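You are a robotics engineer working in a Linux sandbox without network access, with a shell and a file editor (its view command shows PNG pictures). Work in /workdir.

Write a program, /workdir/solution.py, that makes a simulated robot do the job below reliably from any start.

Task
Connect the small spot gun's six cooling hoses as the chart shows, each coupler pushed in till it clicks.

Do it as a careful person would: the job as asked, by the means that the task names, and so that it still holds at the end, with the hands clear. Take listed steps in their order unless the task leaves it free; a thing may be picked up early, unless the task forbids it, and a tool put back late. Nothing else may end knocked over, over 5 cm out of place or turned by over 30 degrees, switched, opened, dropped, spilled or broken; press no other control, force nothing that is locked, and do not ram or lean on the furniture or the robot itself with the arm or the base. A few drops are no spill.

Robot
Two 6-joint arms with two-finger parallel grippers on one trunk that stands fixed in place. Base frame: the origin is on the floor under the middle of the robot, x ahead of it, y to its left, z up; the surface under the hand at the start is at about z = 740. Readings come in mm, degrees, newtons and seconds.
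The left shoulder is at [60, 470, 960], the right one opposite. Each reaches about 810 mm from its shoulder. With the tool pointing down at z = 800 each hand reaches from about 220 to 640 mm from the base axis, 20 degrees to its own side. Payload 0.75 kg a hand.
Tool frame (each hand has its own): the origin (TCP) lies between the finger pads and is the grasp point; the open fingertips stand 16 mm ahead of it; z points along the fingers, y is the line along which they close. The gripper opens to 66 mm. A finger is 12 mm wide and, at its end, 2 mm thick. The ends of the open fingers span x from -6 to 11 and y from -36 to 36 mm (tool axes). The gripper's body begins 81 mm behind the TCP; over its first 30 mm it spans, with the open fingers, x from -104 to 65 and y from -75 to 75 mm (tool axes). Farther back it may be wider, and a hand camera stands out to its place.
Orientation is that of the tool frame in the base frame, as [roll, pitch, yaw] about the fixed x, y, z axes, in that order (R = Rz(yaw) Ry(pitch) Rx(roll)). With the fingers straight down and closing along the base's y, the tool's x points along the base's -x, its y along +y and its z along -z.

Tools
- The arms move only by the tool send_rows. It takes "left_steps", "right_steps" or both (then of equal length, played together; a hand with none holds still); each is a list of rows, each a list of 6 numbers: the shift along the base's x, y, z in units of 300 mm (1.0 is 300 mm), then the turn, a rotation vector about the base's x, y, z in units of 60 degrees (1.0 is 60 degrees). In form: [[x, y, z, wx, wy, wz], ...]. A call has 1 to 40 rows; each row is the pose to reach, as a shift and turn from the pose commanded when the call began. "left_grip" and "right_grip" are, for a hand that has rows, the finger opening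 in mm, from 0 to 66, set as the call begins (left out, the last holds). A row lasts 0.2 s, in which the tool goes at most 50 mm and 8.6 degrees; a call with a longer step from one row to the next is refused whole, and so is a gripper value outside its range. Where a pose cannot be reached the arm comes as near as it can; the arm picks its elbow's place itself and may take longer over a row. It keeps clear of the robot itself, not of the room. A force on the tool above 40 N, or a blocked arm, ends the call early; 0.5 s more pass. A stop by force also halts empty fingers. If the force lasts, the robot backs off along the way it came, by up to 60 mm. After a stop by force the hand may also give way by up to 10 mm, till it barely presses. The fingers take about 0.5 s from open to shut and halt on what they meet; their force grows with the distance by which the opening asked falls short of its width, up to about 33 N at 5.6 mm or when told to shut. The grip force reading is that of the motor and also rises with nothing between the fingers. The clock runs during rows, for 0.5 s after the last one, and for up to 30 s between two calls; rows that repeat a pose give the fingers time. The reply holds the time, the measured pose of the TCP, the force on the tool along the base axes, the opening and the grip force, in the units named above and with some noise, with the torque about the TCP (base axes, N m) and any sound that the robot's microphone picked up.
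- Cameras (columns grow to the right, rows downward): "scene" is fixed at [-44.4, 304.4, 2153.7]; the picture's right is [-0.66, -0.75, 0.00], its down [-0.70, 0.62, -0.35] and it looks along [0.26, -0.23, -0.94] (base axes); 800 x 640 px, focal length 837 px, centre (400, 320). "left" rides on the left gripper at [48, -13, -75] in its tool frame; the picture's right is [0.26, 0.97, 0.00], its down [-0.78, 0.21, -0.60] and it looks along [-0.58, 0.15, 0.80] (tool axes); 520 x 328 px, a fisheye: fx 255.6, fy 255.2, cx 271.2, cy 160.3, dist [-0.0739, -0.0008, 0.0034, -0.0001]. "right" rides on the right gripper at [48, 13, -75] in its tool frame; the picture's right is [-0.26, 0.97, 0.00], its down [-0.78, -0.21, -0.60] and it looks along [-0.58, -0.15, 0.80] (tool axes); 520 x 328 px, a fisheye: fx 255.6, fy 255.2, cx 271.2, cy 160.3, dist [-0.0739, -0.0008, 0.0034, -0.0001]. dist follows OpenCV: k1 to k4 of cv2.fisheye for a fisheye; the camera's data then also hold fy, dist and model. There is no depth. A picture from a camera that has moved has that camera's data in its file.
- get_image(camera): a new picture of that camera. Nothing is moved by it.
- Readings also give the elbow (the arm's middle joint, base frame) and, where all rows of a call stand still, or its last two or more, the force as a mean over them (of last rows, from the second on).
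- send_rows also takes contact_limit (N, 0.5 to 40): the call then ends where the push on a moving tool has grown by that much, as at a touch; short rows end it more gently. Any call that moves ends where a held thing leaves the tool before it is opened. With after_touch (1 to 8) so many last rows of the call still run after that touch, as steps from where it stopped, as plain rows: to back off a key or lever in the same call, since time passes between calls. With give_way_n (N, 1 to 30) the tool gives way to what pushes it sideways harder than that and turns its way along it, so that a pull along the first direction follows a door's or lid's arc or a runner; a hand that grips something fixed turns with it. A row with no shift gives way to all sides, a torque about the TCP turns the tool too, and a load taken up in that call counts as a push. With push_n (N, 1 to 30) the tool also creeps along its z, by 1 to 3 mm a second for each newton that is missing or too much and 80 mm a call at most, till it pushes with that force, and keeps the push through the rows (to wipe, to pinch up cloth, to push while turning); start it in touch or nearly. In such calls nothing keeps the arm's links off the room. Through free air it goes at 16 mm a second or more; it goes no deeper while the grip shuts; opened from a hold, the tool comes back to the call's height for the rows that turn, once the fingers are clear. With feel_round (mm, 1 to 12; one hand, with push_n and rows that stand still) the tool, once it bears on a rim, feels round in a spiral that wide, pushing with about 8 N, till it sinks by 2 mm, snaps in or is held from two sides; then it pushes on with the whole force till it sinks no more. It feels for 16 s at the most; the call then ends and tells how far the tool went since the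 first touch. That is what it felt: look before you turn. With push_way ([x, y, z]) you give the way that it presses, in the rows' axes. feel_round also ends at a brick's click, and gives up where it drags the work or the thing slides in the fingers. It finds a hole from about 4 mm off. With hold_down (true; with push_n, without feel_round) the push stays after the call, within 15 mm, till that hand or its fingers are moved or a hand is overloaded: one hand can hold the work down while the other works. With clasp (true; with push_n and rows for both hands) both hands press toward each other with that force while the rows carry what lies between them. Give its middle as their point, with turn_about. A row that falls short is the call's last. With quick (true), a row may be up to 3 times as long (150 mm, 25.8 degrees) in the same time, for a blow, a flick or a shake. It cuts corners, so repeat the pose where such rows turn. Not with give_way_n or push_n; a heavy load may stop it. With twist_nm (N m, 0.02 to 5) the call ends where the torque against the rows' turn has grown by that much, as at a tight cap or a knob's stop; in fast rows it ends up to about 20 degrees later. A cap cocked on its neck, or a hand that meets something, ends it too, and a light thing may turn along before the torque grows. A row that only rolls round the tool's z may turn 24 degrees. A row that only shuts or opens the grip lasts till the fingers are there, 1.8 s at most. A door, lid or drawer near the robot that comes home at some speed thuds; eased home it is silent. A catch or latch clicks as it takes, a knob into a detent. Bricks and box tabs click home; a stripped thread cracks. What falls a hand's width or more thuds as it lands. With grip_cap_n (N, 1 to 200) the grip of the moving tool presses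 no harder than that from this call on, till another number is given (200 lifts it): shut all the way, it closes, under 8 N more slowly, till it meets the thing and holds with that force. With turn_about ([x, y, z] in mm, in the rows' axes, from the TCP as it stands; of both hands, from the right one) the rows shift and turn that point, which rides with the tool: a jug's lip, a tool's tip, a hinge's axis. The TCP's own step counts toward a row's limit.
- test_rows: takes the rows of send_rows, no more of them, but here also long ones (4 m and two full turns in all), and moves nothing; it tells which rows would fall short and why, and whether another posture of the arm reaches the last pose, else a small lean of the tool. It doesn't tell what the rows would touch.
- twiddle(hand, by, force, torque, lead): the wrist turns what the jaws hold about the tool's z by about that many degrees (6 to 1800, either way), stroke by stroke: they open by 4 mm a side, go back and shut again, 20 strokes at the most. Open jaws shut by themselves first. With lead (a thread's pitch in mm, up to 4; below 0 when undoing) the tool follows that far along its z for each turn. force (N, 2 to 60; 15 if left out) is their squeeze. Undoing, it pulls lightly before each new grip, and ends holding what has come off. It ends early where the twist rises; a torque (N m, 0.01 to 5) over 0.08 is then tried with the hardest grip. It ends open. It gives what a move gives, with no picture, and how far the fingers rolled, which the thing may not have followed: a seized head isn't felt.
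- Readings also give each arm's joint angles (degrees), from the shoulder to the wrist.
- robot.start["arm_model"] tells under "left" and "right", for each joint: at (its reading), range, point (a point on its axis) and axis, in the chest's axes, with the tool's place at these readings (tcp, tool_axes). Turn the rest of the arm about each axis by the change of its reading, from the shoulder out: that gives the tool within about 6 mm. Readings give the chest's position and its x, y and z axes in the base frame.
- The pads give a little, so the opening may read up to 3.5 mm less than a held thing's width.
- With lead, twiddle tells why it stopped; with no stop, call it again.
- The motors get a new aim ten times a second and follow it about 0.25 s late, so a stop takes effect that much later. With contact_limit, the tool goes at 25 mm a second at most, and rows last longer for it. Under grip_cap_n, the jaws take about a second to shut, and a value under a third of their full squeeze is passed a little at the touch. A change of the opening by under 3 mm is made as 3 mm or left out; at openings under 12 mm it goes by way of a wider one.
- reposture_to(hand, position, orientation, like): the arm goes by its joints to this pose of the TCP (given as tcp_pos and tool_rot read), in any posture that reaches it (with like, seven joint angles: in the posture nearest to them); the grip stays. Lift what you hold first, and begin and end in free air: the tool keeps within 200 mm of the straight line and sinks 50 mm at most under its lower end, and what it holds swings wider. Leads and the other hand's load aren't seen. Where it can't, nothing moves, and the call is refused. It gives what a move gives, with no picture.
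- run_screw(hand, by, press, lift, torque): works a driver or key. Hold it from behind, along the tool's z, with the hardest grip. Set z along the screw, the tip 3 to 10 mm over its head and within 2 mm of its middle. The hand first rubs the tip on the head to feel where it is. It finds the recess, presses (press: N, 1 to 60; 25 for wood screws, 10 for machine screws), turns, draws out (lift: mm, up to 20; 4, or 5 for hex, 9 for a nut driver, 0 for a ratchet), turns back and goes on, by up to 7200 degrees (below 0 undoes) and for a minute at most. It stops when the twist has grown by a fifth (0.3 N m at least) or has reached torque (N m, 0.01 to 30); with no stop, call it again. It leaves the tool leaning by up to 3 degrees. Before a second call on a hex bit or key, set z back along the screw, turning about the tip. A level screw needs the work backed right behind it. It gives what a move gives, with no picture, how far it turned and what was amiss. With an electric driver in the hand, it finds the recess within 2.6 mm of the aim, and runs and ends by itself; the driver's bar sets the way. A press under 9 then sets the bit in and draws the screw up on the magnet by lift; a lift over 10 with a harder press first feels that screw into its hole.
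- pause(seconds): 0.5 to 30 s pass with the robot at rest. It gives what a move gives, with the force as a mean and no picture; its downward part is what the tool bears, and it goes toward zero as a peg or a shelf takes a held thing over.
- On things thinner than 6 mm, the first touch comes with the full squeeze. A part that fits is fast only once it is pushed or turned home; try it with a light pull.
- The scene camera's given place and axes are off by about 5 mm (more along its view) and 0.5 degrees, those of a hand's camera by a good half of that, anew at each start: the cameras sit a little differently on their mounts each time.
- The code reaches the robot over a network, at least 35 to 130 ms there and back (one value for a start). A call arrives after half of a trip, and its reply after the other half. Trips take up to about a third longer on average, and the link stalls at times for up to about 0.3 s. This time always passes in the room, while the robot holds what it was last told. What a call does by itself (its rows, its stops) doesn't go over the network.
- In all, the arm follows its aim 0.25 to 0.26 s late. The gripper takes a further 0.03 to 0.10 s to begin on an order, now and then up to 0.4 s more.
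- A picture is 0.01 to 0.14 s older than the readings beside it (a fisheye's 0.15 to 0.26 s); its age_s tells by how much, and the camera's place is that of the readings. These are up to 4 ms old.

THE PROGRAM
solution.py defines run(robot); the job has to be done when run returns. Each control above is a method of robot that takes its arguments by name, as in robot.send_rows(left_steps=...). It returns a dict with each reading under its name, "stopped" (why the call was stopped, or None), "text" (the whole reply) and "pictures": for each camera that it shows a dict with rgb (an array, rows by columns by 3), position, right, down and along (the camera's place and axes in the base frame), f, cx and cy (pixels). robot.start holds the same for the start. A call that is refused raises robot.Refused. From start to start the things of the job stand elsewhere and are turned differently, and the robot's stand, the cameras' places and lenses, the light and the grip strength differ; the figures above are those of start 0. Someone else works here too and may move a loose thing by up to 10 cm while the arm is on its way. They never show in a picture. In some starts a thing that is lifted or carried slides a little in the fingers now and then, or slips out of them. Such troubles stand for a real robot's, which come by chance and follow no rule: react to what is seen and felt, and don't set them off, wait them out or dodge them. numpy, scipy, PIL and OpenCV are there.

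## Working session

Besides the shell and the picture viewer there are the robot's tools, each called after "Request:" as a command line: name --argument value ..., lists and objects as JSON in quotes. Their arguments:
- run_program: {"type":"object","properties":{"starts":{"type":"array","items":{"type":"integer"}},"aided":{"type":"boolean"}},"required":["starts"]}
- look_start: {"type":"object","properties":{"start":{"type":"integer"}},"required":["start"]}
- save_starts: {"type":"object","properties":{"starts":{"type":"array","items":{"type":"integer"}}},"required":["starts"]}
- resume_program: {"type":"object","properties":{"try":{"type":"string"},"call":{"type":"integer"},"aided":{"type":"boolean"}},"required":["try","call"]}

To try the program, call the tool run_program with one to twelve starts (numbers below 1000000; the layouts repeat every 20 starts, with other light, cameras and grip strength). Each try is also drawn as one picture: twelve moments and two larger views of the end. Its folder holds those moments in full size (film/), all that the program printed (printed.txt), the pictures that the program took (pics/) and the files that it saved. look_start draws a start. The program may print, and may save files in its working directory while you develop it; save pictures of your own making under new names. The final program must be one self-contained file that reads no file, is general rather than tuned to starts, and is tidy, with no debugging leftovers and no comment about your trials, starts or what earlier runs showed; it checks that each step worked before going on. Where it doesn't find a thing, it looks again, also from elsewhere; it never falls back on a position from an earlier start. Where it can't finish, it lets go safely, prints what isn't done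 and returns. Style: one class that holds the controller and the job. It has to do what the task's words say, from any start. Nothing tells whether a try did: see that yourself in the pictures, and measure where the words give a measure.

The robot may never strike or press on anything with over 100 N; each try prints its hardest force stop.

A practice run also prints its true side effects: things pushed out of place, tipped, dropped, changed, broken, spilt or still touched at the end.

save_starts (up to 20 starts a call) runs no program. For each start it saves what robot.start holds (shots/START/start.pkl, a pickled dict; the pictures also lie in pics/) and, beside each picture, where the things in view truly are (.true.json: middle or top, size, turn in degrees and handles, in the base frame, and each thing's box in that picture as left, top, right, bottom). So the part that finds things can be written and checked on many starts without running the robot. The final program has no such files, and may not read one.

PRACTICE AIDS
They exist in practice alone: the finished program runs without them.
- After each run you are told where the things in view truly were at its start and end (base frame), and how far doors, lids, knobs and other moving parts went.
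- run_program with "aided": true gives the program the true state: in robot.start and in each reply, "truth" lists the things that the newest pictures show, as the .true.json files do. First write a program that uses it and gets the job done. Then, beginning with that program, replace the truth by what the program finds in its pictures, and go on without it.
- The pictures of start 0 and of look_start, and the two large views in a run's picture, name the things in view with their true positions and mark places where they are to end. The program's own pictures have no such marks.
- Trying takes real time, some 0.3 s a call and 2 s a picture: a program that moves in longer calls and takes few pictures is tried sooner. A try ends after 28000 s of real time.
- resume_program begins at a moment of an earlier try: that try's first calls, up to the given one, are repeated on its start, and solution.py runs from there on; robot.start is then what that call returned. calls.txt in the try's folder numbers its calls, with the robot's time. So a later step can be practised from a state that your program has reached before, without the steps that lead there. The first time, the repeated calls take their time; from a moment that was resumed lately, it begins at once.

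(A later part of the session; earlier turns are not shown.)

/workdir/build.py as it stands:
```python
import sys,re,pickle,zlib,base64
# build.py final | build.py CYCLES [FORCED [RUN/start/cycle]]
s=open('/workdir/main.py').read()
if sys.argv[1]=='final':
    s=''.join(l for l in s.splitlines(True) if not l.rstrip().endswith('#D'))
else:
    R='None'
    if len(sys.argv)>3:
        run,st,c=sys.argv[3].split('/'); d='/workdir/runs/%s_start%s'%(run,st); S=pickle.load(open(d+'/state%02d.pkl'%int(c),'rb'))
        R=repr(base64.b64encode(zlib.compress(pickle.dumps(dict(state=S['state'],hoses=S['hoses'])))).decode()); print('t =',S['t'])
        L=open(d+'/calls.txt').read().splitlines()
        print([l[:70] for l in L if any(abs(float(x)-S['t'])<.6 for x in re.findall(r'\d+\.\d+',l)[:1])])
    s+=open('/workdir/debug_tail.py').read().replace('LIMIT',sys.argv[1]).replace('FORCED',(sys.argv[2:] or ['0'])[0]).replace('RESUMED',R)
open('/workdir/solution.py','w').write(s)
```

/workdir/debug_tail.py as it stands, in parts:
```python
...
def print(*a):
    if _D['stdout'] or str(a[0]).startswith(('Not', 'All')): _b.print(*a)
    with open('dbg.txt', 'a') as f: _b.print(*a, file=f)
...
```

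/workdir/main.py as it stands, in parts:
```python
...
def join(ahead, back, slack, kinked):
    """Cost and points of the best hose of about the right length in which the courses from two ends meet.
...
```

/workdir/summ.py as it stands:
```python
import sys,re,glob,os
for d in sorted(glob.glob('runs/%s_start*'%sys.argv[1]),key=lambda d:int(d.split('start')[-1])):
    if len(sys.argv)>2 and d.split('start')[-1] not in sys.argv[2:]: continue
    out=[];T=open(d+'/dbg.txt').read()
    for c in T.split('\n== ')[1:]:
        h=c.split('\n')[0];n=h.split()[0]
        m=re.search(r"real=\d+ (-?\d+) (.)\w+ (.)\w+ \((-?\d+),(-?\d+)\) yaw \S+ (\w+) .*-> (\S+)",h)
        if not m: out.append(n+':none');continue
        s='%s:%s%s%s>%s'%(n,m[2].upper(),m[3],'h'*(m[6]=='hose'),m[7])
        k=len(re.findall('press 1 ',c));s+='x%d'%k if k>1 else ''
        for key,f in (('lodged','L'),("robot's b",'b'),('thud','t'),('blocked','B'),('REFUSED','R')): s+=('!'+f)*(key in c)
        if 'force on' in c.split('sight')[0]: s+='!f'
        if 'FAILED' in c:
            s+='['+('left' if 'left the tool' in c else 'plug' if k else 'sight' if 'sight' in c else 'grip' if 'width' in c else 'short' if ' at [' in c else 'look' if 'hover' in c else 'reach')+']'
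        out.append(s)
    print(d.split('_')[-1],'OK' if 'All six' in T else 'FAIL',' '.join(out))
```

Request:
run_program --starts '[101,107]'

```text
start 101: the program ran to its end; ended at 337 s after 202 calls; force stops 6, the hardest at 40 N; side effects: none; picture: runs/035_start101/film.png
truly, at the start (base frame, mm): blue cooling hose middle [221.0, -20.0, 745.0]; blue hose coupler middle [229.0, 230.0, 748.0], turned -2.0 degrees; blue hose coupler middle [213.0, -270.0, 748.0], turned -2.0 degrees; blue cooling hose middle [287.0, 53.0, 745.0]; blue hose coupler middle [293.0, 303.0, 748.0], turned -1.0 degrees; blue hose coupler middle [282.0, -197.0, 748.0], turned -1.0 degrees; blue cooling hose middle [302.0, -81.0, 745.0]; blue hose coupler middle [316.0, 168.0, 748.0], turned -3.0 degrees; blue hose coupler middle [288.0, -331.0, 748.0], turned -3.0 degrees; red cooling hose middle [356.0, 68.0, 745.0]; red hose coupler middle [356.0, 318.0, 748.0], turned 0.0 degrees; red hose coupler middle [356.0, -182.0, 748.0], turned 0.0 degrees; red cooling hose middle [398.0, -69.0, 745.0]; red hose coupler middle [388.0, 180.0, 748.0], turned 3.0 degrees; red hose coupler middle [409.0, -319.0, 748.0], turned 3.0 degrees; red cooling hose middle [468.0, 144.0, 745.0]
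truly, at the end (base frame, mm): blue cooling hose middle [221.0, -20.0, 745.0]; blue hose coupler middle [229.0, 230.0, 748.0], turned -2.0 degrees; blue hose coupler middle [213.0, -270.0, 748.0], turned -2.0 degrees; blue cooling hose middle [287.0, 53.0, 745.0]; blue hose coupler middle [293.0, 303.0, 749.0], turned 179.0 degrees; blue hose coupler middle [282.0, -197.0, 749.0], turned -1.0 degrees; blue cooling hose middle [303.0, -82.0, 745.0]; blue hose coupler middle [316.0, 168.0, 749.0], turned 177.0 degrees; blue hose coupler middle [288.0, -331.0, 749.0], turned -4.0 degrees; red cooling hose middle [265.0, 91.0, 745.0]; red hose coupler middle [278.0, 340.0, 749.0], turned 178.0 degrees; red hose coupler middle [249.0, -159.0, 749.0], turned -5.0 degrees; red cooling hose middle [345.0, -119.0, 779.0]; red hose coupler middle [472.0, -54.0, 802.0], turned -90.0 degrees; red hose coupler middle [472.0, -191.0, 802.0], turned -90.0 degrees; red cooling hose middle [353.0, -205.0, 778.0]
cycle limit

start 107: the program ran to its end; ended at 333 s after 195 calls; force stops 6, the hardest at 40 N; side effects: none; picture: runs/035_start107/film.png
truly, at the start (base frame, mm): blue cooling hose middle [244.0, -104.0, 745.0]; blue hose coupler middle [244.0, 146.0, 748.0], turned 0.0 degrees; blue hose coupler middle [245.0, -354.0, 748.0], turned 0.0 degrees; blue cooling hose middle [272.0, 108.0, 745.0]; blue hose coupler middle [277.0, 358.0, 748.0], turned -1.0 degrees; blue hose coupler middle [268.0, -142.0, 748.0], turned -1.0 degrees; blue cooling hose middle [301.0, -150.0, 745.0]; blue hose coupler middle [311.0, 100.0, 748.0], turned -1.0 degrees; blue hose coupler middle [292.0, -400.0, 748.0], turned -1.0 degrees; red cooling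 hose middle [468.0, 13.0, 745.0]; red hose coupler middle [475.0, 263.0, 748.0], turned 0.0 degrees; red hose coupler middle [458.0, -237.0, 748.0], turned -2.0 degrees; red cooling hose middle [505.0, -129.0, 747.0]; red hose coupler middle [487.0, 120.0, 748.0], turned 5.0 degrees; red hose coupler middle [522.0, -378.0, 749.0], turned -84.0 degrees; red cooling hose middle [371.0, 99.0, 745.0]
truly, at the end (base frame, mm): blue cooling hose middle [241.0, -104.0, 745.0]; blue hose coupler middle [243.0, 146.0, 749.0], turned 0.0 degrees; blue hose coupler middle [245.0, -354.0, 748.0], turned 0.0 degrees; blue cooling hose middle [267.0, 108.0, 745.0]; blue hose coupler middle [277.0, 358.0, 748.0], turned -1.0 degrees; blue hose coupler middle [261.0, -141.0, 749.0], turned -175.0 degrees; blue cooling hose middle [301.0, -150.0, 745.0]; blue hose coupler middle [312.0, 100.0, 749.0], turned 178.0 degrees; blue hose coupler middle [292.0, -400.0, 748.0], turned -2.0 degrees; red cooling hose middle [310.0, -109.0, 762.0]; red hose coupler middle [472.0, -54.0, 802.0], turned -92.0 degrees; red hose coupler middle [264.0, -317.0, 749.0], turned 173.0 degrees; red cooling hose middle [353.0, -205.0, 778.0]; red hose coupler middle [472.0, -90.0, 802.0], turned -113.0 degrees; red hose coupler middle [472.0, -321.0, 802.0], turned -15.0 degrees; red cooling hose middle [251.0, 55.0, 745.0]
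cycle limit
```

```bash
cd /workdir && cp main.py main_035.py && python3 summ.py 035 && grep -E "^==|aside|hover|near|socket \[.*\] [0-9]+\.0$" runs/035_start107/dbg.txt | cut -c1-170 | head -30; grep -hE "aside" runs/034_start*/dbg.txt | awk '{a=$2<0?-$2:$2; n++; if(a>=9)k++} END{print n,k}'
```

```text
start101 FAIL 1:Rr>~ 2:Lr>~ 3:Rr>~ 4:Rr>F 5:Rr>6 6:Rr>5 7:Rr>D 8:Lb>2
start107 FAIL 1:Lr>~ 2:Rr>~ 3:Rr>~ 4:Rr>~ 5:Rr>F 6:Rr>6 7:Lr>5 8:Rr>D
left socket [  1.6 -15.3   0. ] [-0.6  0.8 -1.3] 93.0
right socket [  3.  -21.5  -4.3] [-0.8  1.2 -1.8] 178.0
== 1 t=46 real=36 286 left red (351,358) yaw 102 end tilt 0 lean 0 flip -> ~ (243,402) yaw 94
  aside 8.5 0.9
  hover: reg [  6.7 -16.4   1.3] 0.9 fit [  6.1 -16.2  -6.5] [0.  0.2 0.9] clear 0.92
  near: fit [  5.8 -16.1  -4.7] [ 0.  -0.1  0.9] 0.89
== 2 t=79 real=74 286 right red (334,-84) yaw -77 end tilt 20 lean 0 -> ~ (263,-184) yaw -89
  aside 3.6 0.92
  hover: reg [  6.6 -25.5  -2.5] 0.92 fit [  6.8 -22.8  -3.6] [-0.  -3.3  0. ] clear 0.85
  near: fit [  7.1 -22.3  -3.3] [ 0.  -3.4 -0.2] 0.86
== 3 t=114 real=118 399 right red (452,-224) yaw -94 end tilt 0 lean 24 flip -> ~ (263,-288) yaw -100
  aside -6.3 0.87
  hover: reg [  5.9 -15.9  -2.9] 0.87 fit [  9.1 -16.5  -7.6] [-0.  -0.5  0.2] clear 0.91
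  near: fit [  9.6 -16.5  -5.3] [ 0.  -1.2  0.5] 0.82
== 4 t=150 real=155 76 right red (520,-366) yaw -93 end tilt 20 lean 12 flip -> ~ (433,-431) yaw -101
  aside -4.2 0.75
  hover: reg [  3.8 -10.2  -4.1] 0.75 fit [ 1.1 -5.5 -2.3] [-0.   2.5  5.9] clear 0.87
  near: fit [ 1.5 -5.6 -2.7] [-0.   2.8  6. ] 0.82
== 5 t=186 real=190 79 right red (428,-439) yaw -100 end tilt 12 lean 0 -> F 0
  aside 0.9 0.89
  hover: reg [  0.6 -19.9  -3.4] 0.89 fit [  1.9 -17.1  -3.1] [ 0.  -3.4  0. ] clear 0.94
  near: fit [  2.6 -16.5  -2.2] [ 0.  -4.4 -0.1] 0.86
== 6 t=232 real=244 -93 right red (466,45) yaw 53 end tilt 28 lean -20 -> 6 0
  aside -11.2 0.9
  aside 0.0 0.91
  hover: reg [ 11.6 -16.2  -2.8] 0.91 fit [ 13.2 -18.1  -7.9] [ 0.   1.1 -2. ] clear 0.86
  near: fit [ 12.8 -17.5  -6. ] [ 0.   1.5 -1.7] 0.79
== 7 t=281 real=311 188 left red (448,164) yaw 58 end tilt 28 lean -10 -> 5 -24
  aside -10.8 0.89
  aside 0.2 0.9
335 56
```

```bash
cd /workdir && python3 build.py 60
```

```text
(no output)
```

Request:
run_program --starts '[120,121,123,127,132,133,135,136,137,138,122,130]'

```text
start 120: the program ran to its end; ended at 1168 s after 669 calls; force stops 14, the hardest at 40 N; side effects: none; picture: runs/036_start120/film.png
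truly, at the start (base frame, mm): blue cooling hose middle [222.0, -67.0, 745.0]; blue hose coupler middle [222.0, 183.0, 748.0], turned 0.0 degrees; blue hose coupler middle [221.0, -317.0, 748.0], turned 0.0 degrees; blue cooling hose middle [270.0, 31.0, 745.0]; blue hose coupler middle [269.0, 281.0, 748.0], turned 0.0 degrees; blue hose coupler middle [271.0, -219.0, 748.0], turned 0.0 degrees; blue cooling hose middle [326.0, -33.0, 745.0]; blue hose coupler middle [322.0, 217.0, 748.0], turned 1.0 degrees; blue hose coupler middle [330.0, -283.0, 748.0], turned 1.0 degrees; red cooling hose middle [348.0, 70.0, 745.0]; red hose coupler middle [349.0, 320.0, 748.0], turned 0.0 degrees; red hose coupler middle [348.0, -180.0, 748.0], turned 0.0 degrees; red cooling hose middle [399.0, -112.0, 747.0]; red hose coupler middle [468.0, 128.0, 749.0], turned -110.0 degrees; red hose coupler middle [356.0, -358.0, 748.0], turned -7.0 degrees; red cooling hose middle [429.0, 132.0, 745.0]
truly, at the end (base frame, mm): blue cooling hose middle [347.0, 172.0, 777.0]; blue hose coupler middle [472.0, 256.0, 802.0], turned -88.0 degrees; blue hose coupler middle [472.0, 90.0, 802.0], turned -89.0 degrees; blue cooling hose middle [362.0, -131.0, 792.0]; blue hose coupler middle [472.0, 18.0, 802.0], turned 88.0 degrees; blue hose coupler middle [472.0, -285.0, 802.0], turned -88.0 degrees; blue cooling hose middle [350.0, -52.0, 779.0]; blue hose coupler middle [472.0, 54.0, 802.0], turned 38.0 degrees; blue hose coupler middle [472.0, -155.0, 802.0], turned -89.0 degrees; red cooling hose middle [353.0, 101.0, 777.0]; red hose coupler middle [472.0, 220.0, 802.0], turned -89.0 degrees; red hose coupler middle [472.0, -18.0, 802.0], turned -90.0 degrees; red cooling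 hose middle [352.0, -214.0, 781.0]; red hose coupler middle [471.0, -90.0, 802.0], turned 91.0 degrees; red hose coupler middle [472.0, -321.0, 802.0], turned 118.0 degrees; red cooling hose middle [346.0, -125.0, 772.0]
All six hoses are connected.

start 121: the program ran to its end; ended at 813 s after 503 calls; force stops 20, the hardest at 40 N; side effects: none; picture: runs/036_start121/film.png
truly, at the start (base frame, mm): blue cooling hose middle [221.0, -20.0, 745.0]; blue hose coupler middle [229.0, 230.0, 748.0], turned -2.0 degrees; blue hose coupler middle [213.0, -270.0, 748.0], turned -2.0 degrees; blue cooling hose middle [287.0, 53.0, 745.0]; blue hose coupler middle [293.0, 303.0, 748.0], turned -1.0 degrees; blue hose coupler middle [282.0, -197.0, 748.0], turned -1.0 degrees; blue cooling hose middle [302.0, -81.0, 745.0]; blue hose coupler middle [316.0, 168.0, 748.0], turned -3.0 degrees; blue hose coupler middle [288.0, -331.0, 748.0], turned -3.0 degrees; red cooling hose middle [356.0, 68.0, 745.0]; red hose coupler middle [356.0, 318.0, 748.0], turned 0.0 degrees; red hose coupler middle [356.0, -182.0, 748.0], turned 0.0 degrees; red cooling hose middle [398.0, -69.0, 745.0]; red hose coupler middle [388.0, 180.0, 748.0], turned 3.0 degrees; red hose coupler middle [409.0, -319.0, 748.0], turned 3.0 degrees; red cooling hose middle [468.0, 144.0, 745.0]
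truly, at the end (base frame, mm): blue cooling hose middle [347.0, 173.0, 776.0]; blue hose coupler middle [472.0, 256.0, 802.0], turned -88.0 degrees; blue hose coupler middle [472.0, 90.0, 802.0], turned -89.0 degrees; blue cooling hose middle [363.0, -131.0, 788.0]; blue hose coupler middle [472.0, 18.0, 802.0], turned 70.0 degrees; blue hose coupler middle [472.0, -285.0, 802.0], turned -90.0 degrees; blue cooling hose middle [350.0, -50.0, 775.0]; blue hose coupler middle [472.0, 54.0, 802.0], turned -73.0 degrees; blue hose coupler middle [472.0, -155.0, 802.0], turned -91.0 degrees; red cooling hose middle [354.0, 99.0, 776.0]; red hose coupler middle [472.0, 220.0, 802.0], turned -89.0 degrees; red hose coupler middle [472.0, -18.0, 802.0], turned -92.0 degrees; red cooling hose middle [347.0, -122.0, 773.0]; red hose coupler middle [472.0, -54.0, 802.0], turned -8.0 degrees; red hose coupler middle [472.0, -191.0, 802.0], turned -91.0 degrees; red cooling hose middle [354.0, -205.0, 773.0]
All six hoses are connected.

start 123: the program ran to its end; ended at 1237 s after 708 calls; force stops 26, the hardest at 46 N; side effects: none; picture: runs/036_start123/film.png
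truly, at the start (base frame, mm): blue cooling hose middle [217.0, -77.0, 745.0]; blue hose coupler middle [219.0, 173.0, 748.0], turned 0.0 degrees; blue hose coupler middle [216.0, -327.0, 748.0], turned 0.0 degrees; blue cooling hose middle [314.0, 142.0, 745.0]; blue hose coupler middle [359.0, 387.0, 748.0], turned -10.0 degrees; blue hose coupler middle [268.0, -104.0, 748.0], turned -10.0 degrees; blue cooling hose middle [423.0, -110.0, 748.0]; blue hose coupler middle [479.0, 133.0, 748.0], turned 170.0 degrees; blue hose coupler middle [381.0, -355.0, 748.0], turned -5.0 degrees; red cooling hose middle [443.0, 140.0, 745.0]; red hose coupler middle [454.0, 390.0, 748.0], turned -2.0 degrees; red hose coupler middle [453.0, -109.0, 748.0], turned 14.0 degrees; red cooling hose middle [346.0, -44.0, 745.0]; red hose coupler middle [366.0, 206.0, 748.0], turned -4.0 degrees; red hose coupler middle [326.0, -293.0, 748.0], turned -4.0 degrees; red cooling hose middle [401.0, 22.0, 747.0]
truly, at the end (base frame, mm): blue cooling hose middle [362.0, -133.0, 787.0]; blue hose coupler middle [472.0, 18.0, 802.0], turned -90.0 degrees; blue hose coupler middle [471.0, -285.0, 802.0], turned -98.0 degrees; blue cooling hose middle [345.0, 172.0, 781.0]; blue hose coupler middle [472.0, 256.0, 802.0], turned 12.0 degrees; blue hose coupler middle [471.0, 90.0, 801.0], turned -94.0 degrees; blue cooling hose middle [354.0, -38.0, 774.0]; blue hose coupler middle [472.0, 54.0, 802.0], turned 90.0 degrees; blue hose coupler middle [472.0, -155.0, 801.0], turned 91.0 degrees; red cooling hose middle [355.0, 108.0, 780.0]; red hose coupler middle [472.0, 220.0, 802.0], turned 85.0 degrees; red hose coupler middle [472.0, -18.0, 802.0], turned -95.0 degrees; red cooling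 hose middle [342.0, -125.0, 789.0]; red hose coupler middle [472.0, -54.0, 802.0], turned -91.0 degrees; red hose coupler middle [471.0, -191.0, 802.0], turned -90.0 degrees; red cooling hose middle [352.0, -206.0, 777.0]
All six hoses are connected.

start 127: the program ran to its end; ended at 894 s after 552 calls; force stops 22, the hardest at 40 N; side effects: none; picture: runs/036_start127/film.png
truly, at the start (base frame, mm): blue cooling hose middle [244.0, -104.0, 745.0]; blue hose coupler middle [244.0, 146.0, 748.0], turned 0.0 degrees; blue hose coupler middle [245.0, -354.0, 748.0], turned 0.0 degrees; blue cooling hose middle [272.0, 108.0, 745.0]; blue hose coupler middle [277.0, 358.0, 748.0], turned -1.0 degrees; blue hose coupler middle [268.0, -142.0, 748.0], turned -1.0 degrees; blue cooling hose middle [301.0, -150.0, 745.0]; blue hose coupler middle [311.0, 100.0, 748.0], turned -1.0 degrees; blue hose coupler middle [292.0, -400.0, 748.0], turned -1.0 degrees; red cooling hose middle [468.0, 13.0, 745.0]; red hose coupler middle [475.0, 263.0, 748.0], turned 0.0 degrees; red hose coupler middle [458.0, -237.0, 748.0], turned -2.0 degrees; red cooling hose middle [505.0, -129.0, 747.0]; red hose coupler middle [487.0, 120.0, 748.0], turned 5.0 degrees; red hose coupler middle [522.0, -378.0, 749.0], turned -84.0 degrees; red cooling hose middle [371.0, 99.0, 745.0]
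truly, at the end (base frame, mm): blue cooling hose middle [363.0, -130.0, 785.0]; blue hose coupler middle [472.0, 18.0, 802.0], turned -81.0 degrees; blue hose coupler middle [472.0, -285.0, 802.0], turned -91.0 degrees; blue cooling hose middle [349.0, 172.0, 773.0]; blue hose coupler middle [472.0, 256.0, 802.0], turned -16.0 degrees; blue hose coupler middle [472.0, 89.0, 802.0], turned -88.0 degrees; blue cooling hose middle [350.0, -48.0, 777.0]; blue hose coupler middle [472.0, 54.0, 802.0], turned -54.0 degrees; blue hose coupler middle [472.0, -155.0, 802.0], turned -91.0 degrees; red cooling hose middle [346.0, -117.0, 773.0]; red hose coupler middle [471.0, -54.0, 802.0], turned 86.0 degrees; red hose coupler middle [472.0, -191.0, 802.0], turned -91.0 degrees; red cooling hose middle [354.0, -205.0, 772.0]; red hose coupler middle [472.0, -90.0, 802.0], turned -81.0 degrees; red hose coupler middle [471.0, -321.0, 802.0], turned 112.0 degrees; red cooling hose middle [352.0, 99.0, 783.0]
All six hoses are connected.

start 132: the program ran to its end; ended at 913 s after 542 calls; force stops 16, the hardest at 40 N; side effects: none; picture: runs/036_start132/film.png
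truly, at the start (base frame, mm): blue cooling hose middle [214.0, -92.0, 745.0]; blue hose coupler middle [213.0, 158.0, 748.0], turned 0.0 degrees; blue hose coupler middle [214.0, -342.0, 748.0], turned 0.0 degrees; blue cooling hose middle [272.0, 83.0, 745.0]; blue hose coupler middle [259.0, 333.0, 748.0], turned 3.0 degrees; blue hose coupler middle [284.0, -167.0, 748.0], turned 3.0 degrees; blue cooling hose middle [333.0, -113.0, 745.0]; blue hose coupler middle [306.0, 135.0, 748.0], turned 6.0 degrees; blue hose coupler middle [359.0, -362.0, 748.0], turned 6.0 degrees; red cooling hose middle [422.0, 187.0, 748.0]; red hose coupler middle [378.0, 433.0, 748.0], turned 13.0 degrees; red hose coupler middle [441.0, -61.0, 748.0], turned -2.0 degrees; red cooling hose middle [417.0, 15.0, 745.0]; red hose coupler middle [433.0, 264.0, 748.0], turned 7.0 degrees; red hose coupler middle [405.0, -234.0, 748.0], turned 0.0 degrees; red cooling hose middle [462.0, 106.0, 745.0]
truly, at the end (base frame, mm): blue cooling hose middle [363.0, -83.0, 784.0]; blue hose coupler middle [472.0, 68.0, 802.0], turned -89.0 degrees; blue hose coupler middle [472.0, -235.0, 802.0], turned -91.0 degrees; blue cooling hose middle [347.0, 223.0, 777.0]; blue hose coupler middle [472.0, 306.0, 802.0], turned -88.0 degrees; blue hose coupler middle [472.0, 139.0, 802.0], turned -88.0 degrees; blue cooling hose middle [351.0, 0.0, 772.0]; blue hose coupler middle [472.0, 104.0, 802.0], turned -87.0 degrees; blue hose coupler middle [472.0, -105.0, 802.0], turned -91.0 degrees; red cooling hose middle [343.0, -74.0, 785.0]; red hose coupler middle [471.0, -4.0, 802.0], turned -91.0 degrees; red hose coupler middle [472.0, -141.0, 802.0], turned -90.0 degrees; red cooling hose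 middle [354.0, 147.0, 775.0]; red hose coupler middle [472.0, 270.0, 802.0], turned 82.0 degrees; red hose coupler middle [472.0, 32.0, 802.0], turned 92.0 degrees; red cooling hose middle [355.0, -155.0, 771.0]
All six hoses are connected.

start 133: the program ran to its end; ended at 1040 s after 603 calls; force stops 21, the hardest at 40 N; side effects: none; picture: runs/036_start133/film.png
truly, at the start (base frame, mm): blue cooling hose middle [267.0, 95.0, 747.0]; blue hose coupler middle [272.0, 344.0, 748.0], turned -5.0 degrees; blue hose coupler middle [302.0, -151.0, 749.0], turned -75.0 degrees; blue cooling hose middle [297.0, -6.0, 745.0]; blue hose coupler middle [307.0, 242.0, 748.0], turned 1.0 degrees; blue hose coupler middle [266.0, -253.0, 748.0], turned -5.0 degrees; blue cooling hose middle [359.0, -25.0, 745.0]; blue hose coupler middle [348.0, 225.0, 748.0], turned 3.0 degrees; blue hose coupler middle [369.0, -275.0, 748.0], turned 3.0 degrees; red cooling hose middle [495.0, 194.0, 745.0]; red hose coupler middle [466.0, 442.0, 748.0], turned 8.0 degrees; red hose coupler middle [526.0, -54.0, 748.0], turned -177.0 degrees; red cooling hose middle [512.0, -88.0, 746.0]; red hose coupler middle [488.0, 151.0, 749.0], turned -1.0 degrees; red hose coupler middle [435.0, -317.0, 748.0], turned 140.0 degrees; red cooling hose middle [458.0, 149.0, 748.0]
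truly, at the end (base frame, mm): blue cooling hose middle [398.0, 222.0, 773.0]; blue hose coupler middle [522.0, 306.0, 802.0], turned 88.0 degrees; blue hose coupler middle [521.0, 139.0, 802.0], turned 22.0 degrees; blue cooling hose middle [412.0, -84.0, 786.0]; blue hose coupler middle [521.0, 68.0, 802.0], turned -91.0 degrees; blue hose coupler middle [522.0, -235.0, 802.0], turned -140.0 degrees; blue cooling hose middle [400.0, -4.0, 777.0]; blue hose coupler middle [522.0, 104.0, 802.0], turned -88.0 degrees; blue hose coupler middle [522.0, -105.0, 802.0], turned 151.0 degrees; red cooling hose middle [406.0, 152.0, 772.0]; red hose coupler middle [522.0, 270.0, 802.0], turned 89.0 degrees; red hose coupler middle [522.0, 32.0, 802.0], turned 90.0 degrees; red cooling hose middle [396.0, -73.0, 773.0]; red hose coupler middle [522.0, -4.0, 802.0], turned -91.0 degrees; red hose coupler middle [522.0, -141.0, 802.0], turned -90.0 degrees; red cooling hose middle [400.0, -155.0, 785.0]
All six hoses are connected.

start 135: the program ran to its end; ended at 1451 s after 837 calls; force stops 27, the hardest at 40 N; side effects: none; picture: runs/036_start135/film.png
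truly, at the start (base frame, mm): blue cooling hose middle [224.0, -99.0, 745.0]; blue hose coupler middle [212.0, 151.0, 748.0], turned 3.0 degrees; blue hose coupler middle [235.0, -348.0, 748.0], turned 3.0 degrees; blue cooling hose middle [267.0, 35.0, 745.0]; blue hose coupler middle [278.0, 285.0, 748.0], turned -3.0 degrees; blue hose coupler middle [256.0, -215.0, 748.0], turned -3.0 degrees; blue cooling hose middle [324.0, -60.0, 745.0]; blue hose coupler middle [310.0, 189.0, 748.0], turned 3.0 degrees; blue hose coupler middle [338.0, -310.0, 748.0], turned 3.0 degrees; red cooling hose middle [361.0, 137.0, 745.0]; red hose coupler middle [381.0, 386.0, 748.0], turned -4.0 degrees; red hose coupler middle [340.0, -112.0, 748.0], turned -4.0 degrees; red cooling hose middle [463.0, -135.0, 746.0]; red hose coupler middle [450.0, 115.0, 748.0], turned 2.0 degrees; red hose coupler middle [466.0, -385.0, 748.0], turned -178.0 degrees; red cooling hose middle [433.0, 79.0, 745.0]
truly, at the end (base frame, mm): blue cooling hose middle [352.0, -74.0, 791.0]; blue hose coupler middle [471.0, 54.0, 802.0], turned -86.0 degrees; blue hose coupler middle [472.0, -155.0, 802.0], turned -90.0 degrees; blue cooling hose middle [346.0, 173.0, 779.0]; blue hose coupler middle [471.0, 256.0, 802.0], turned -117.0 degrees; blue hose coupler middle [472.0, 90.0, 802.0], turned -88.0 degrees; blue cooling hose middle [365.0, -119.0, 785.0]; blue hose coupler middle [471.0, 18.0, 802.0], turned -4.0 degrees; blue hose coupler middle [472.0, -284.0, 802.0], turned 96.0 degrees; red cooling hose middle [355.0, 86.0, 781.0]; red hose coupler middle [472.0, 220.0, 802.0], turned 91.0 degrees; red hose coupler middle [470.0, -18.0, 802.0], turned 90.0 degrees; red cooling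 hose middle [358.0, -114.0, 778.0]; red hose coupler middle [472.0, -54.0, 802.0], turned -91.0 degrees; red hose coupler middle [471.0, -191.0, 802.0], turned -89.0 degrees; red cooling hose middle [357.0, -185.0, 806.0]
All six hoses are connected.

start 136: the program ran to its end; ended at 1584 s after 773 calls; force stops 8, the hardest at 40 N; side effects: none; picture: runs/036_start136/film.png
truly, at the start (base frame, mm): blue cooling hose middle [255.0, -139.0, 745.0]; blue hose coupler middle [277.0, 110.0, 748.0], turned -5.0 degrees; blue hose coupler middle [248.0, -389.0, 748.0], turned 3.0 degrees; blue cooling hose middle [237.0, -56.0, 746.0]; blue hose coupler middle [261.0, 192.0, 748.0], turned 176.0 degrees; blue hose coupler middle [222.0, -306.0, 749.0], turned -5.0 degrees; blue cooling hose middle [298.0, 6.0, 745.0]; blue hose coupler middle [304.0, 256.0, 748.0], turned -1.0 degrees; blue hose coupler middle [292.0, -244.0, 748.0], turned -1.0 degrees; red cooling hose middle [342.0, 73.0, 745.0]; red hose coupler middle [346.0, 323.0, 748.0], turned 0.0 degrees; red hose coupler middle [339.0, -177.0, 748.0], turned 0.0 degrees; red cooling hose middle [419.0, -99.0, 745.0]; red hose coupler middle [367.0, 145.0, 748.0], turned 15.0 degrees; red hose coupler middle [460.0, -346.0, 748.0], turned 8.0 degrees; red cooling hose middle [424.0, -43.0, 748.0]
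truly, at the end (base frame, mm): blue cooling hose middle [289.0, -62.0, 763.0]; blue hose coupler middle [265.0, 147.0, 749.0], turned -16.0 degrees; blue hose coupler middle [471.0, -155.0, 802.0], turned 105.0 degrees; blue cooling hose middle [307.0, 128.0, 745.0]; blue hose coupler middle [294.0, 378.0, 749.0], turned -177.0 degrees; blue hose coupler middle [314.0, -122.0, 748.0], turned -1.0 degrees; blue cooling hose middle [267.0, -2.0, 750.0]; blue hose coupler middle [271.0, 246.0, 749.0], turned 8.0 degrees; blue hose coupler middle [247.0, -251.0, 749.0], turned -178.0 degrees; red cooling hose middle [282.0, 115.0, 747.0]; red hose coupler middle [254.0, 361.0, 749.0], turned -164.0 degrees; red hose coupler middle [262.0, -132.0, 749.0], turned -49.0 degrees; red cooling hose middle [370.0, 46.0, 760.0]; red hose coupler middle [370.0, -197.0, 749.0], turned -177.0 degrees; red cooling hose middle [277.0, -90.0, 747.0]; red hose coupler middle [243.0, 157.0, 750.0], turned -153.0 degrees
truly, parts that move: brown spares mailer left front ear turns from 90 (shut) to 0 (open) degrees: -0 at the start, -0 to -0 on the way, -0 at the end; brown spares mailer left inner wall turns from 90 (shut) to 0 (open) degrees: 0 at the start, 0 to 0 on the way, 0 at the end
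cycle limit

start 137: the program ran to its end; ended at 1742 s after 1099 calls; force stops 39, the hardest at 46 N; side effects: none; picture: runs/036_start137/film.png
truly, at the start (base frame, mm): blue cooling hose middle [228.0, 10.0, 745.0]; blue hose coupler middle [221.0, 260.0, 748.0], turned 2.0 degrees; blue hose coupler middle [236.0, -240.0, 748.0], turned 2.0 degrees; blue cooling hose middle [265.0, 73.0, 745.0]; blue hose coupler middle [260.0, 323.0, 748.0], turned 1.0 degrees; blue hose coupler middle [270.0, -177.0, 748.0], turned 1.0 degrees; blue cooling hose middle [305.0, -71.0, 745.0]; blue hose coupler middle [314.0, 179.0, 748.0], turned -2.0 degrees; blue hose coupler middle [295.0, -321.0, 748.0], turned -2.0 degrees; red cooling hose middle [462.0, 124.0, 745.0]; red hose coupler middle [438.0, 373.0, 748.0], turned 3.0 degrees; red hose coupler middle [482.0, -125.0, 748.0], turned 5.0 degrees; red cooling hose middle [439.0, -161.0, 745.0]; red hose coupler middle [451.0, 89.0, 748.0], turned 65.0 degrees; red hose coupler middle [427.0, -411.0, 748.0], turned -2.0 degrees; red cooling hose middle [432.0, 12.0, 749.0]
truly, at the end (base frame, mm): blue cooling hose middle [363.0, -132.0, 785.0]; blue hose coupler middle [472.0, 18.0, 802.0], turned -89.0 degrees; blue hose coupler middle [472.0, -285.0, 802.0], turned -95.0 degrees; blue cooling hose middle [430.0, 7.0, 807.0]; blue hose coupler middle [469.0, 53.0, 801.0], turned -88.0 degrees; blue hose coupler middle [470.0, -154.0, 802.0], turned -92.0 degrees; blue cooling hose middle [346.0, 175.0, 780.0]; blue hose coupler middle [472.0, 256.0, 802.0], turned 87.0 degrees; blue hose coupler middle [471.0, 90.0, 802.0], turned -78.0 degrees; red cooling hose middle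 [352.0, 100.0, 779.0]; red hose coupler middle [471.0, 220.0, 802.0], turned 89.0 degrees; red hose coupler middle [470.0, -18.0, 802.0], turned 92.0 degrees; red cooling hose middle [353.0, -205.0, 776.0]; red hose coupler middle [472.0, -90.0, 802.0], turned -104.0 degrees; red hose coupler middle [472.0, -321.0, 802.0], turned -89.0 degrees; red cooling hose middle [346.0, -128.0, 774.0]
All six hoses are connected.

start 138: the program ran to its end; ended at 804 s after 508 calls; force stops 27, the hardest at 41 N; side effects: none; picture: runs/036_start138/film.png
truly, at the start (base frame, mm): blue cooling hose middle [216.0, -39.0, 745.0]; blue hose coupler middle [216.0, 211.0, 748.0], turned 0.0 degrees; blue hose coupler middle [217.0, -289.0, 748.0], turned 0.0 degrees; blue cooling hose middle [279.0, 58.0, 745.0]; blue hose coupler middle [295.0, 308.0, 748.0], turned -4.0 degrees; blue hose coupler middle [264.0, -191.0, 748.0], turned -4.0 degrees; blue cooling hose middle [311.0, -95.0, 745.0]; blue hose coupler middle [318.0, 155.0, 748.0], turned -2.0 degrees; blue hose coupler middle [304.0, -345.0, 748.0], turned -1.0 degrees; red cooling hose middle [408.0, 142.0, 745.0]; red hose coupler middle [461.0, 385.0, 748.0], turned -7.0 degrees; red hose coupler middle [354.0, -102.0, 748.0], turned -6.0 degrees; red cooling hose middle [457.0, -97.0, 745.0]; red hose coupler middle [455.0, 153.0, 748.0], turned 8.0 degrees; red hose coupler middle [459.0, -347.0, 748.0], turned 2.0 degrees; red cooling hose middle [445.0, 51.0, 753.0]
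truly, at the end (base frame, mm): blue cooling hose middle [362.0, -134.0, 788.0]; blue hose coupler middle [472.0, 18.0, 802.0], turned -90.0 degrees; blue hose coupler middle [472.0, -285.0, 802.0], turned -92.0 degrees; blue cooling hose middle [347.0, 174.0, 777.0]; blue hose coupler middle [472.0, 256.0, 802.0], turned -81.0 degrees; blue hose coupler middle [472.0, 90.0, 802.0], turned -89.0 degrees; blue cooling hose middle [350.0, -50.0, 775.0]; blue hose coupler middle [472.0, 54.0, 802.0], turned -80.0 degrees; blue hose coupler middle [472.0, -155.0, 802.0], turned -92.0 degrees; red cooling hose middle [347.0, -126.0, 772.0]; red hose coupler middle [471.0, -54.0, 802.0], turned -89.0 degrees; red hose coupler middle [472.0, -191.0, 802.0], turned 93.0 degrees; red cooling hose middle [354.0, -206.0, 773.0]; red hose coupler middle [471.0, -90.0, 802.0], turned 89.0 degrees; red hose coupler middle [472.0, -321.0, 802.0], turned 90.0 degrees; red cooling hose middle [354.0, 102.0, 777.0]
All six hoses are connected.

start 122: the program ran to its end; ended at 818 s after 539 calls; force stops 22, the hardest at 43 N; side effects: none; picture: runs/036_start122/film.png
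truly, at the start (base frame, mm): blue cooling hose middle [262.0, -101.0, 745.0]; blue hose coupler middle [249.0, 149.0, 748.0], turned 3.0 degrees; blue hose coupler middle [275.0, -351.0, 748.0], turned 3.0 degrees; blue cooling hose middle [305.0, 81.0, 745.0]; blue hose coupler middle [336.0, 329.0, 748.0], turned -7.0 degrees; blue hose coupler middle [278.0, -167.0, 748.0], turned -7.0 degrees; blue cooling hose middle [312.0, -88.0, 747.0]; blue hose coupler middle [275.0, 159.0, 749.0], turned -74.0 degrees; blue hose coupler middle [328.0, -337.0, 748.0], turned 5.0 degrees; red cooling hose middle [384.0, 109.0, 745.0]; red hose coupler middle [446.0, 351.0, 748.0], turned -17.0 degrees; red hose coupler middle [335.0, -136.0, 748.0], turned -12.0 degrees; red cooling hose middle [470.0, -122.0, 745.0]; red hose coupler middle [467.0, 128.0, 748.0], turned 1.0 degrees; red cooling hose middle [427.0, -91.0, 745.0]; red hose coupler middle [450.0, 157.0, 748.0], turned -12.0 degrees
truly, at the end (base frame, mm): blue cooling hose middle [367.0, -143.0, 786.0]; blue hose coupler middle [472.0, 4.0, 802.0], turned -89.0 degrees; blue hose coupler middle [472.0, -206.0, 802.0], turned -127.0 degrees; blue cooling hose middle [347.0, 121.0, 774.0]; blue hose coupler middle [472.0, 205.0, 802.0], turned -90.0 degrees; blue hose coupler middle [470.0, 40.0, 802.0], turned -89.0 degrees; blue cooling hose middle [361.0, -189.0, 784.0]; blue hose coupler middle [471.0, -33.0, 802.0], turned -89.0 degrees; blue hose coupler middle [472.0, -335.0, 802.0], turned -91.0 degrees; red cooling hose middle [355.0, 51.0, 771.0]; red hose coupler middle [472.0, 170.0, 802.0], turned -47.0 degrees; red hose coupler middle [472.0, -68.0, 802.0], turned 94.0 degrees; red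 cooling hose middle [354.0, -252.0, 773.0]; red hose coupler middle [472.0, -140.0, 802.0], turned 88.0 degrees; red hose coupler middle [472.0, -371.0, 802.0], turned -92.0 degrees; red cooling hose middle [367.0, -202.0, 780.0]
All six hoses are connected.

start 130: the program ran to its end; ended at 2235 s after 1181 calls; force stops 26, the hardest at 53 N; side effects: none; picture: runs/036_start130/film.png
truly, at the start (base frame, mm): blue cooling hose middle [250.0, -7.0, 745.0]; blue hose coupler middle [246.0, 243.0, 748.0], turned 1.0 degrees; blue hose coupler middle [254.0, -257.0, 748.0], turned 1.0 degrees; blue cooling hose middle [281.0, 139.0, 745.0]; blue hose coupler middle [305.0, 388.0, 748.0], turned -8.0 degrees; blue hose coupler middle [266.0, -110.0, 748.0], turned -6.0 degrees; blue cooling hose middle [403.0, -49.0, 751.0]; blue hose coupler middle [478.0, 186.0, 749.0], turned 160.0 degrees; blue hose coupler middle [393.0, -294.0, 748.0], turned 8.0 degrees; red cooling hose middle [370.0, 208.0, 745.0]; red hose coupler middle [366.0, 458.0, 748.0], turned -1.0 degrees; red hose coupler middle [405.0, -38.0, 748.0], turned 18.0 degrees; red cooling hose middle [477.0, -25.0, 745.0]; red hose coupler middle [453.0, 224.0, 748.0], turned 17.0 degrees; red hose coupler middle [500.0, -274.0, 748.0], turned 10.0 degrees; red cooling hose middle [435.0, 210.0, 745.0]
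truly, at the end (base frame, mm): blue cooling hose middle [372.0, -12.0, 800.0]; blue hose coupler middle [472.0, 118.0, 801.0], turned -87.0 degrees; blue hose coupler middle [472.0, -185.0, 802.0], turned -109.0 degrees; blue cooling hose middle [347.0, 272.0, 774.0]; blue hose coupler middle [472.0, 356.0, 802.0], turned -88.0 degrees; blue hose coupler middle [472.0, 190.0, 802.0], turned -91.0 degrees; blue cooling hose middle [302.0, -133.0, 770.0]; blue hose coupler middle [367.0, 72.0, 759.0], turned -168.0 degrees; blue hose coupler middle [392.0, -315.0, 749.0], turned -134.0 degrees; red cooling hose middle [350.0, -106.0, 791.0]; red hose coupler middle [472.0, 10.0, 802.0], turned 92.0 degrees; red hose coupler middle [472.0, -221.0, 802.0], turned 90.0 degrees; red cooling hose middle [350.0, 1.0, 772.0]; red hose coupler middle [472.0, 46.0, 802.0], turned -91.0 degrees; red hose coupler middle [470.0, -91.0, 802.0], turned -90.0 degrees; red cooling hose middle [365.0, 169.0, 778.0]
cycle limit
```

```bash
cd /workdir && python3 summ.py 036 130 135 136 137 123 120; head -8 runs/036_start136/dbg.txt | cut -c1-200; python3 - <<'EOF'
T=open('runs/036_start136/dbg.txt').read().split('\n== ')
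for k in (4,5,6,7):
    print('==','\n'.join(l[:170] for l in T[k].split('\n') if not l.startswith(('    option','   at','  blue','  red'))))
EOF
```

```text
start120 OK 1:Rb>~ 2:Rr>~ 3:Lr>~ 4:Lr>~ 5:Rr>Dx2 6:Lr>5x2 7:Rr>F 8:Rr>6[sight] 9:Rrh>~ 10:Rr>6 11:Lb>2 12:Rb>C 13:Lr>B 14:Rr>4!b[short] 15:Lr>4!b[sight] 16:Lrh>~ 17:Rr>4 18:Lb>3 19:Rb>E[sight] 20:Rb>E[sight] 21:Rbh>~ 22:Rb>E 23:Lb>A 24:Lb>1
start123 OK 1:Lb>~ 2:Lr>~ 3:Rr>~ 4:Rr>~ 5:Lr>~ 6:Lb>~ 7:Lr>B 8:Rr>4 9:Rb>C 10:Lb>2!b[short] 11:Rbh>~!f 12:Lbh>~ 13:Lb>2x2!L 14:Lb>A 15:Lb>1[sight] 16:Lb>1[sight] 17:Lb>1 18:Rr>5!b[short] 19:Rr>Fx2 20:Rr>6[sight] 21:Rrh>~ 22:Rr>6 23:Rb>E!b 24:Rb>3 25:Rr>D 26:Lr>5
start130 FAIL 1:Lb>~[grip] 2:Rr>~ 3:Lr>~ 4:Lr>~ 5:Lr>5 6:Rr>D 7:Rb>~ 8:Lrh>~!f 9:Lrh>~ 10:Rb>E 11:Lb>3x2!L 12:Lr>B 13:Lr>4[left] 14:Lr>4!b[short] 15:Lr>4!b[short] 16:Lr>4!b 17:Rb>~ 18:Rb>~ 19:Rb>~ 20:Lb>A 21:Lb>1!b[sight] 22:Lb>1 23:Rb>~[left] 24:Rbh>~ 25:Rb>~ 26:Rbh>~ 27:Rb>~ 28:Rbh>~ 29:Lb>~[look] 30:Rb>~ 31:Lb>~[look] 32:Rb>~ 33:Rb>~ 34:Rb>~ 35:Rbh>~ 36:Rb>~ 37:Rb>~ 38:Rbh>~ 39:Lb>~[look] 40:Lb>~[look] 41:Lb>~[look] 42:Rb>~ 43:Lb>~[look] 44:Rbh>~ 45:Rbh>~ 46:Rbh>~ 47:Rbh>~ 48:Rb>~ 49:Rb>~ 50:Rb>C 51:Rbh>~ 52:Rbh>~!f 53:Lb>2[look] 54:Rbh>~ 55:Rbh>~!f 56:Lbh>~!f 57:Rb>C~!L 58:Lr>6[left] 59:Rr>F 60:Lr>6 61:Rb>~
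start135 OK 1:Rb>~ 2:Lr>~ 3:Rr>~ 4:Lr>~!f 5:Rr>~ 6:Lr>5 7:Rr>D 8:Lb>2 9:Rbh>~ 10:Rb>C 11:Rr>F 12:Rr>6[left] 13:Rrh>~ 14:Rr>6!f[short] 15:Rr>6!f[short] 16:Rrh>~ 17:Rr>6[left] 18:Rrh>~ 19:Rr>F~!L 20:Rr>F[short] 21:Rb>E 22:Lb>3 23:Lr>~ 24:Rr>F 25:Rr>6 26:Lr>~!f[left] 27:Lrh>~ 28:Lrh>~ 29:Lr>~ 30:Lr>~ 31:Lr>4 32:Lr>Bx2 33:Lb>Ax2 34:Lb>1
start136 FAIL 1:Rr>~ 2:Lrh>~[look] 3:Rrh>~[look] 4:Lrh>~[look] 5:Rrh>~[look] 6:Rrh>~[look] 7:Lrh>~[look] 8:Rrh>~!f 9:Rrh>~ 10:Rrh>~ 11:Lbh>~ 12:Rb>E 13:Rbh>~[look] 14:Lbh>~ 15:Lbh>~[look] 16:Rbh>~ 17:Rbh>~[look] 18:Lbh>~ 19:Rbh>~[look] 20:Rb>E~!L 21:Rb>C 22:Lrh>~[look] 23:Rrh>~[grip] 24:none 25:Rbh>~ 26:Lb>1x2 27:Lb>1~!L!R 28:none 29:Lb>~ 30:none 31:Lb>~ 32:none 33:Lr>~ 34:none 35:Rr>~ 36:none 37:Rr>~ 38:Rrh>~[look] 39:none 40:Lr>~ 41:none 42:Lb>~ 43:none 44:Rb>~ 45:none 46:Lr>B 47:none 48:Rb>~[look] 49:none 50:Lrh>~!f 51:none 52:Rr>~!t 53:none 54:Lrh>~[look] 55:none 56:Lrh>~ 57:none 58:Lrh>~[look] 59:none 60:Rrh>~ 61:none
start137 OK 1:Lr>~[grip] 2:Rr>~ 3:Rr>~ 4:Rr>F 5:Rrh>~ 6:Rr>6 7:Lrh>~ 8:Rr>D 9:Lr>5 10:Rb>E 11:Rbh>~ 12:Rb>~ 13:Lb>3x2 14:Lr>B 15:Rr>4!b[short] 16:Lr>4 17:Lb>2 18:Rb>C 19:Lb>~!f 20:Lbh>~ 21:Lb>A 22:Rbh>~!f 23:Rbh>~ 24:Lb>2 25:Lbh>~!b!f 26:Lbh>~[look] 27:Lbh>~[grip] 28:Lbh>~!f[grip] 29:Rbh>~!f 30:Rbh>~!b!f 31:Lb>A~!L 32:Lbh>~ 33:Lbh>~ 34:Lb>~ 35:Lb>A 36:Rbh>~ 37:Lbh>~ 38:Lb>1x7!b[plug] 39:Lb>1x3
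gun [490.  94. 802.] 0.0 0.45881653
left fingers [-0.1 -3.2  2.5] 1.0
left socket [-6.   0.5 -3.8] [-1.6  0.9  2.1] 99.0
right fingers [ 1.4 -1.7 -6.1] 0.98
right socket [ -4.7 -24.3  -8.3] [ 0.2  2.3 -6.6] 155.0
  blue [132, 212] [[((225, -295), 0.86), ((259, 201), 0.0), 33]]
  red [102, 108, 137, 153] [[((464, -336), 0.96), ((364, 149), 0.0), 39], [((408, -280), 0.95), ((394, 215), 0.0), 45]]
    option 260 clear [394. 215.] 145 left red (394,215) yaw 93 end tilt 20 lean 0 -> ~ (260,349) yaw 97
== 4 t=121 real=168 176 left red (381,78) yaw -75 hose tilt 20 lean 0 -> ~ (295,58) yaw -147
  aside 7.0 0.08
  hover: reg [-3.2 -3.5 -2.3] 0.08 fit [ 2.4 -2.1 -3. ] [ 0.   0.  -2.5] clear 0.72
  FAILED
== 5 t=140 real=188 186 right red (416,-43) yaw 107 hose tilt 20 lean -12 -> ~ (393,14) yaw 88
  aside -13.3 0.26
  aside -0.0 0.25
  hover: reg [  0.  -18.5  -4.3] 0.25 fit [ -1.8 -19.1  -7.2] [-0.  -0.  -5.5] clear 0.97
  FAILED
== 6 t=162 real=211 182 right red (389,2) yaw -73 hose tilt 20 lean 12 flip -> ~ (292,18) yaw -125
  aside -10.0 0.16
  aside 1.5 0.16
  hover: reg [ -4.  -16.5  -4.3] 0.16 fit [  8.2 -12.6   2. ] [ 0.   0.  -1.3] clear 0.36
  FAILED
== 7 t=184 real=235 183 left red (350,94) yaw -70 hose tilt 0 lean 0 flip -> ~ (328,137) yaw -118
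  aside -4.4 0.1
  hover: reg [-3.2 -3.5 -2.3] 0.1 fit [-10.2  -6.1  -1.1] [  0.   -0.1 -19.4] clear 0.5
  FAILED
```

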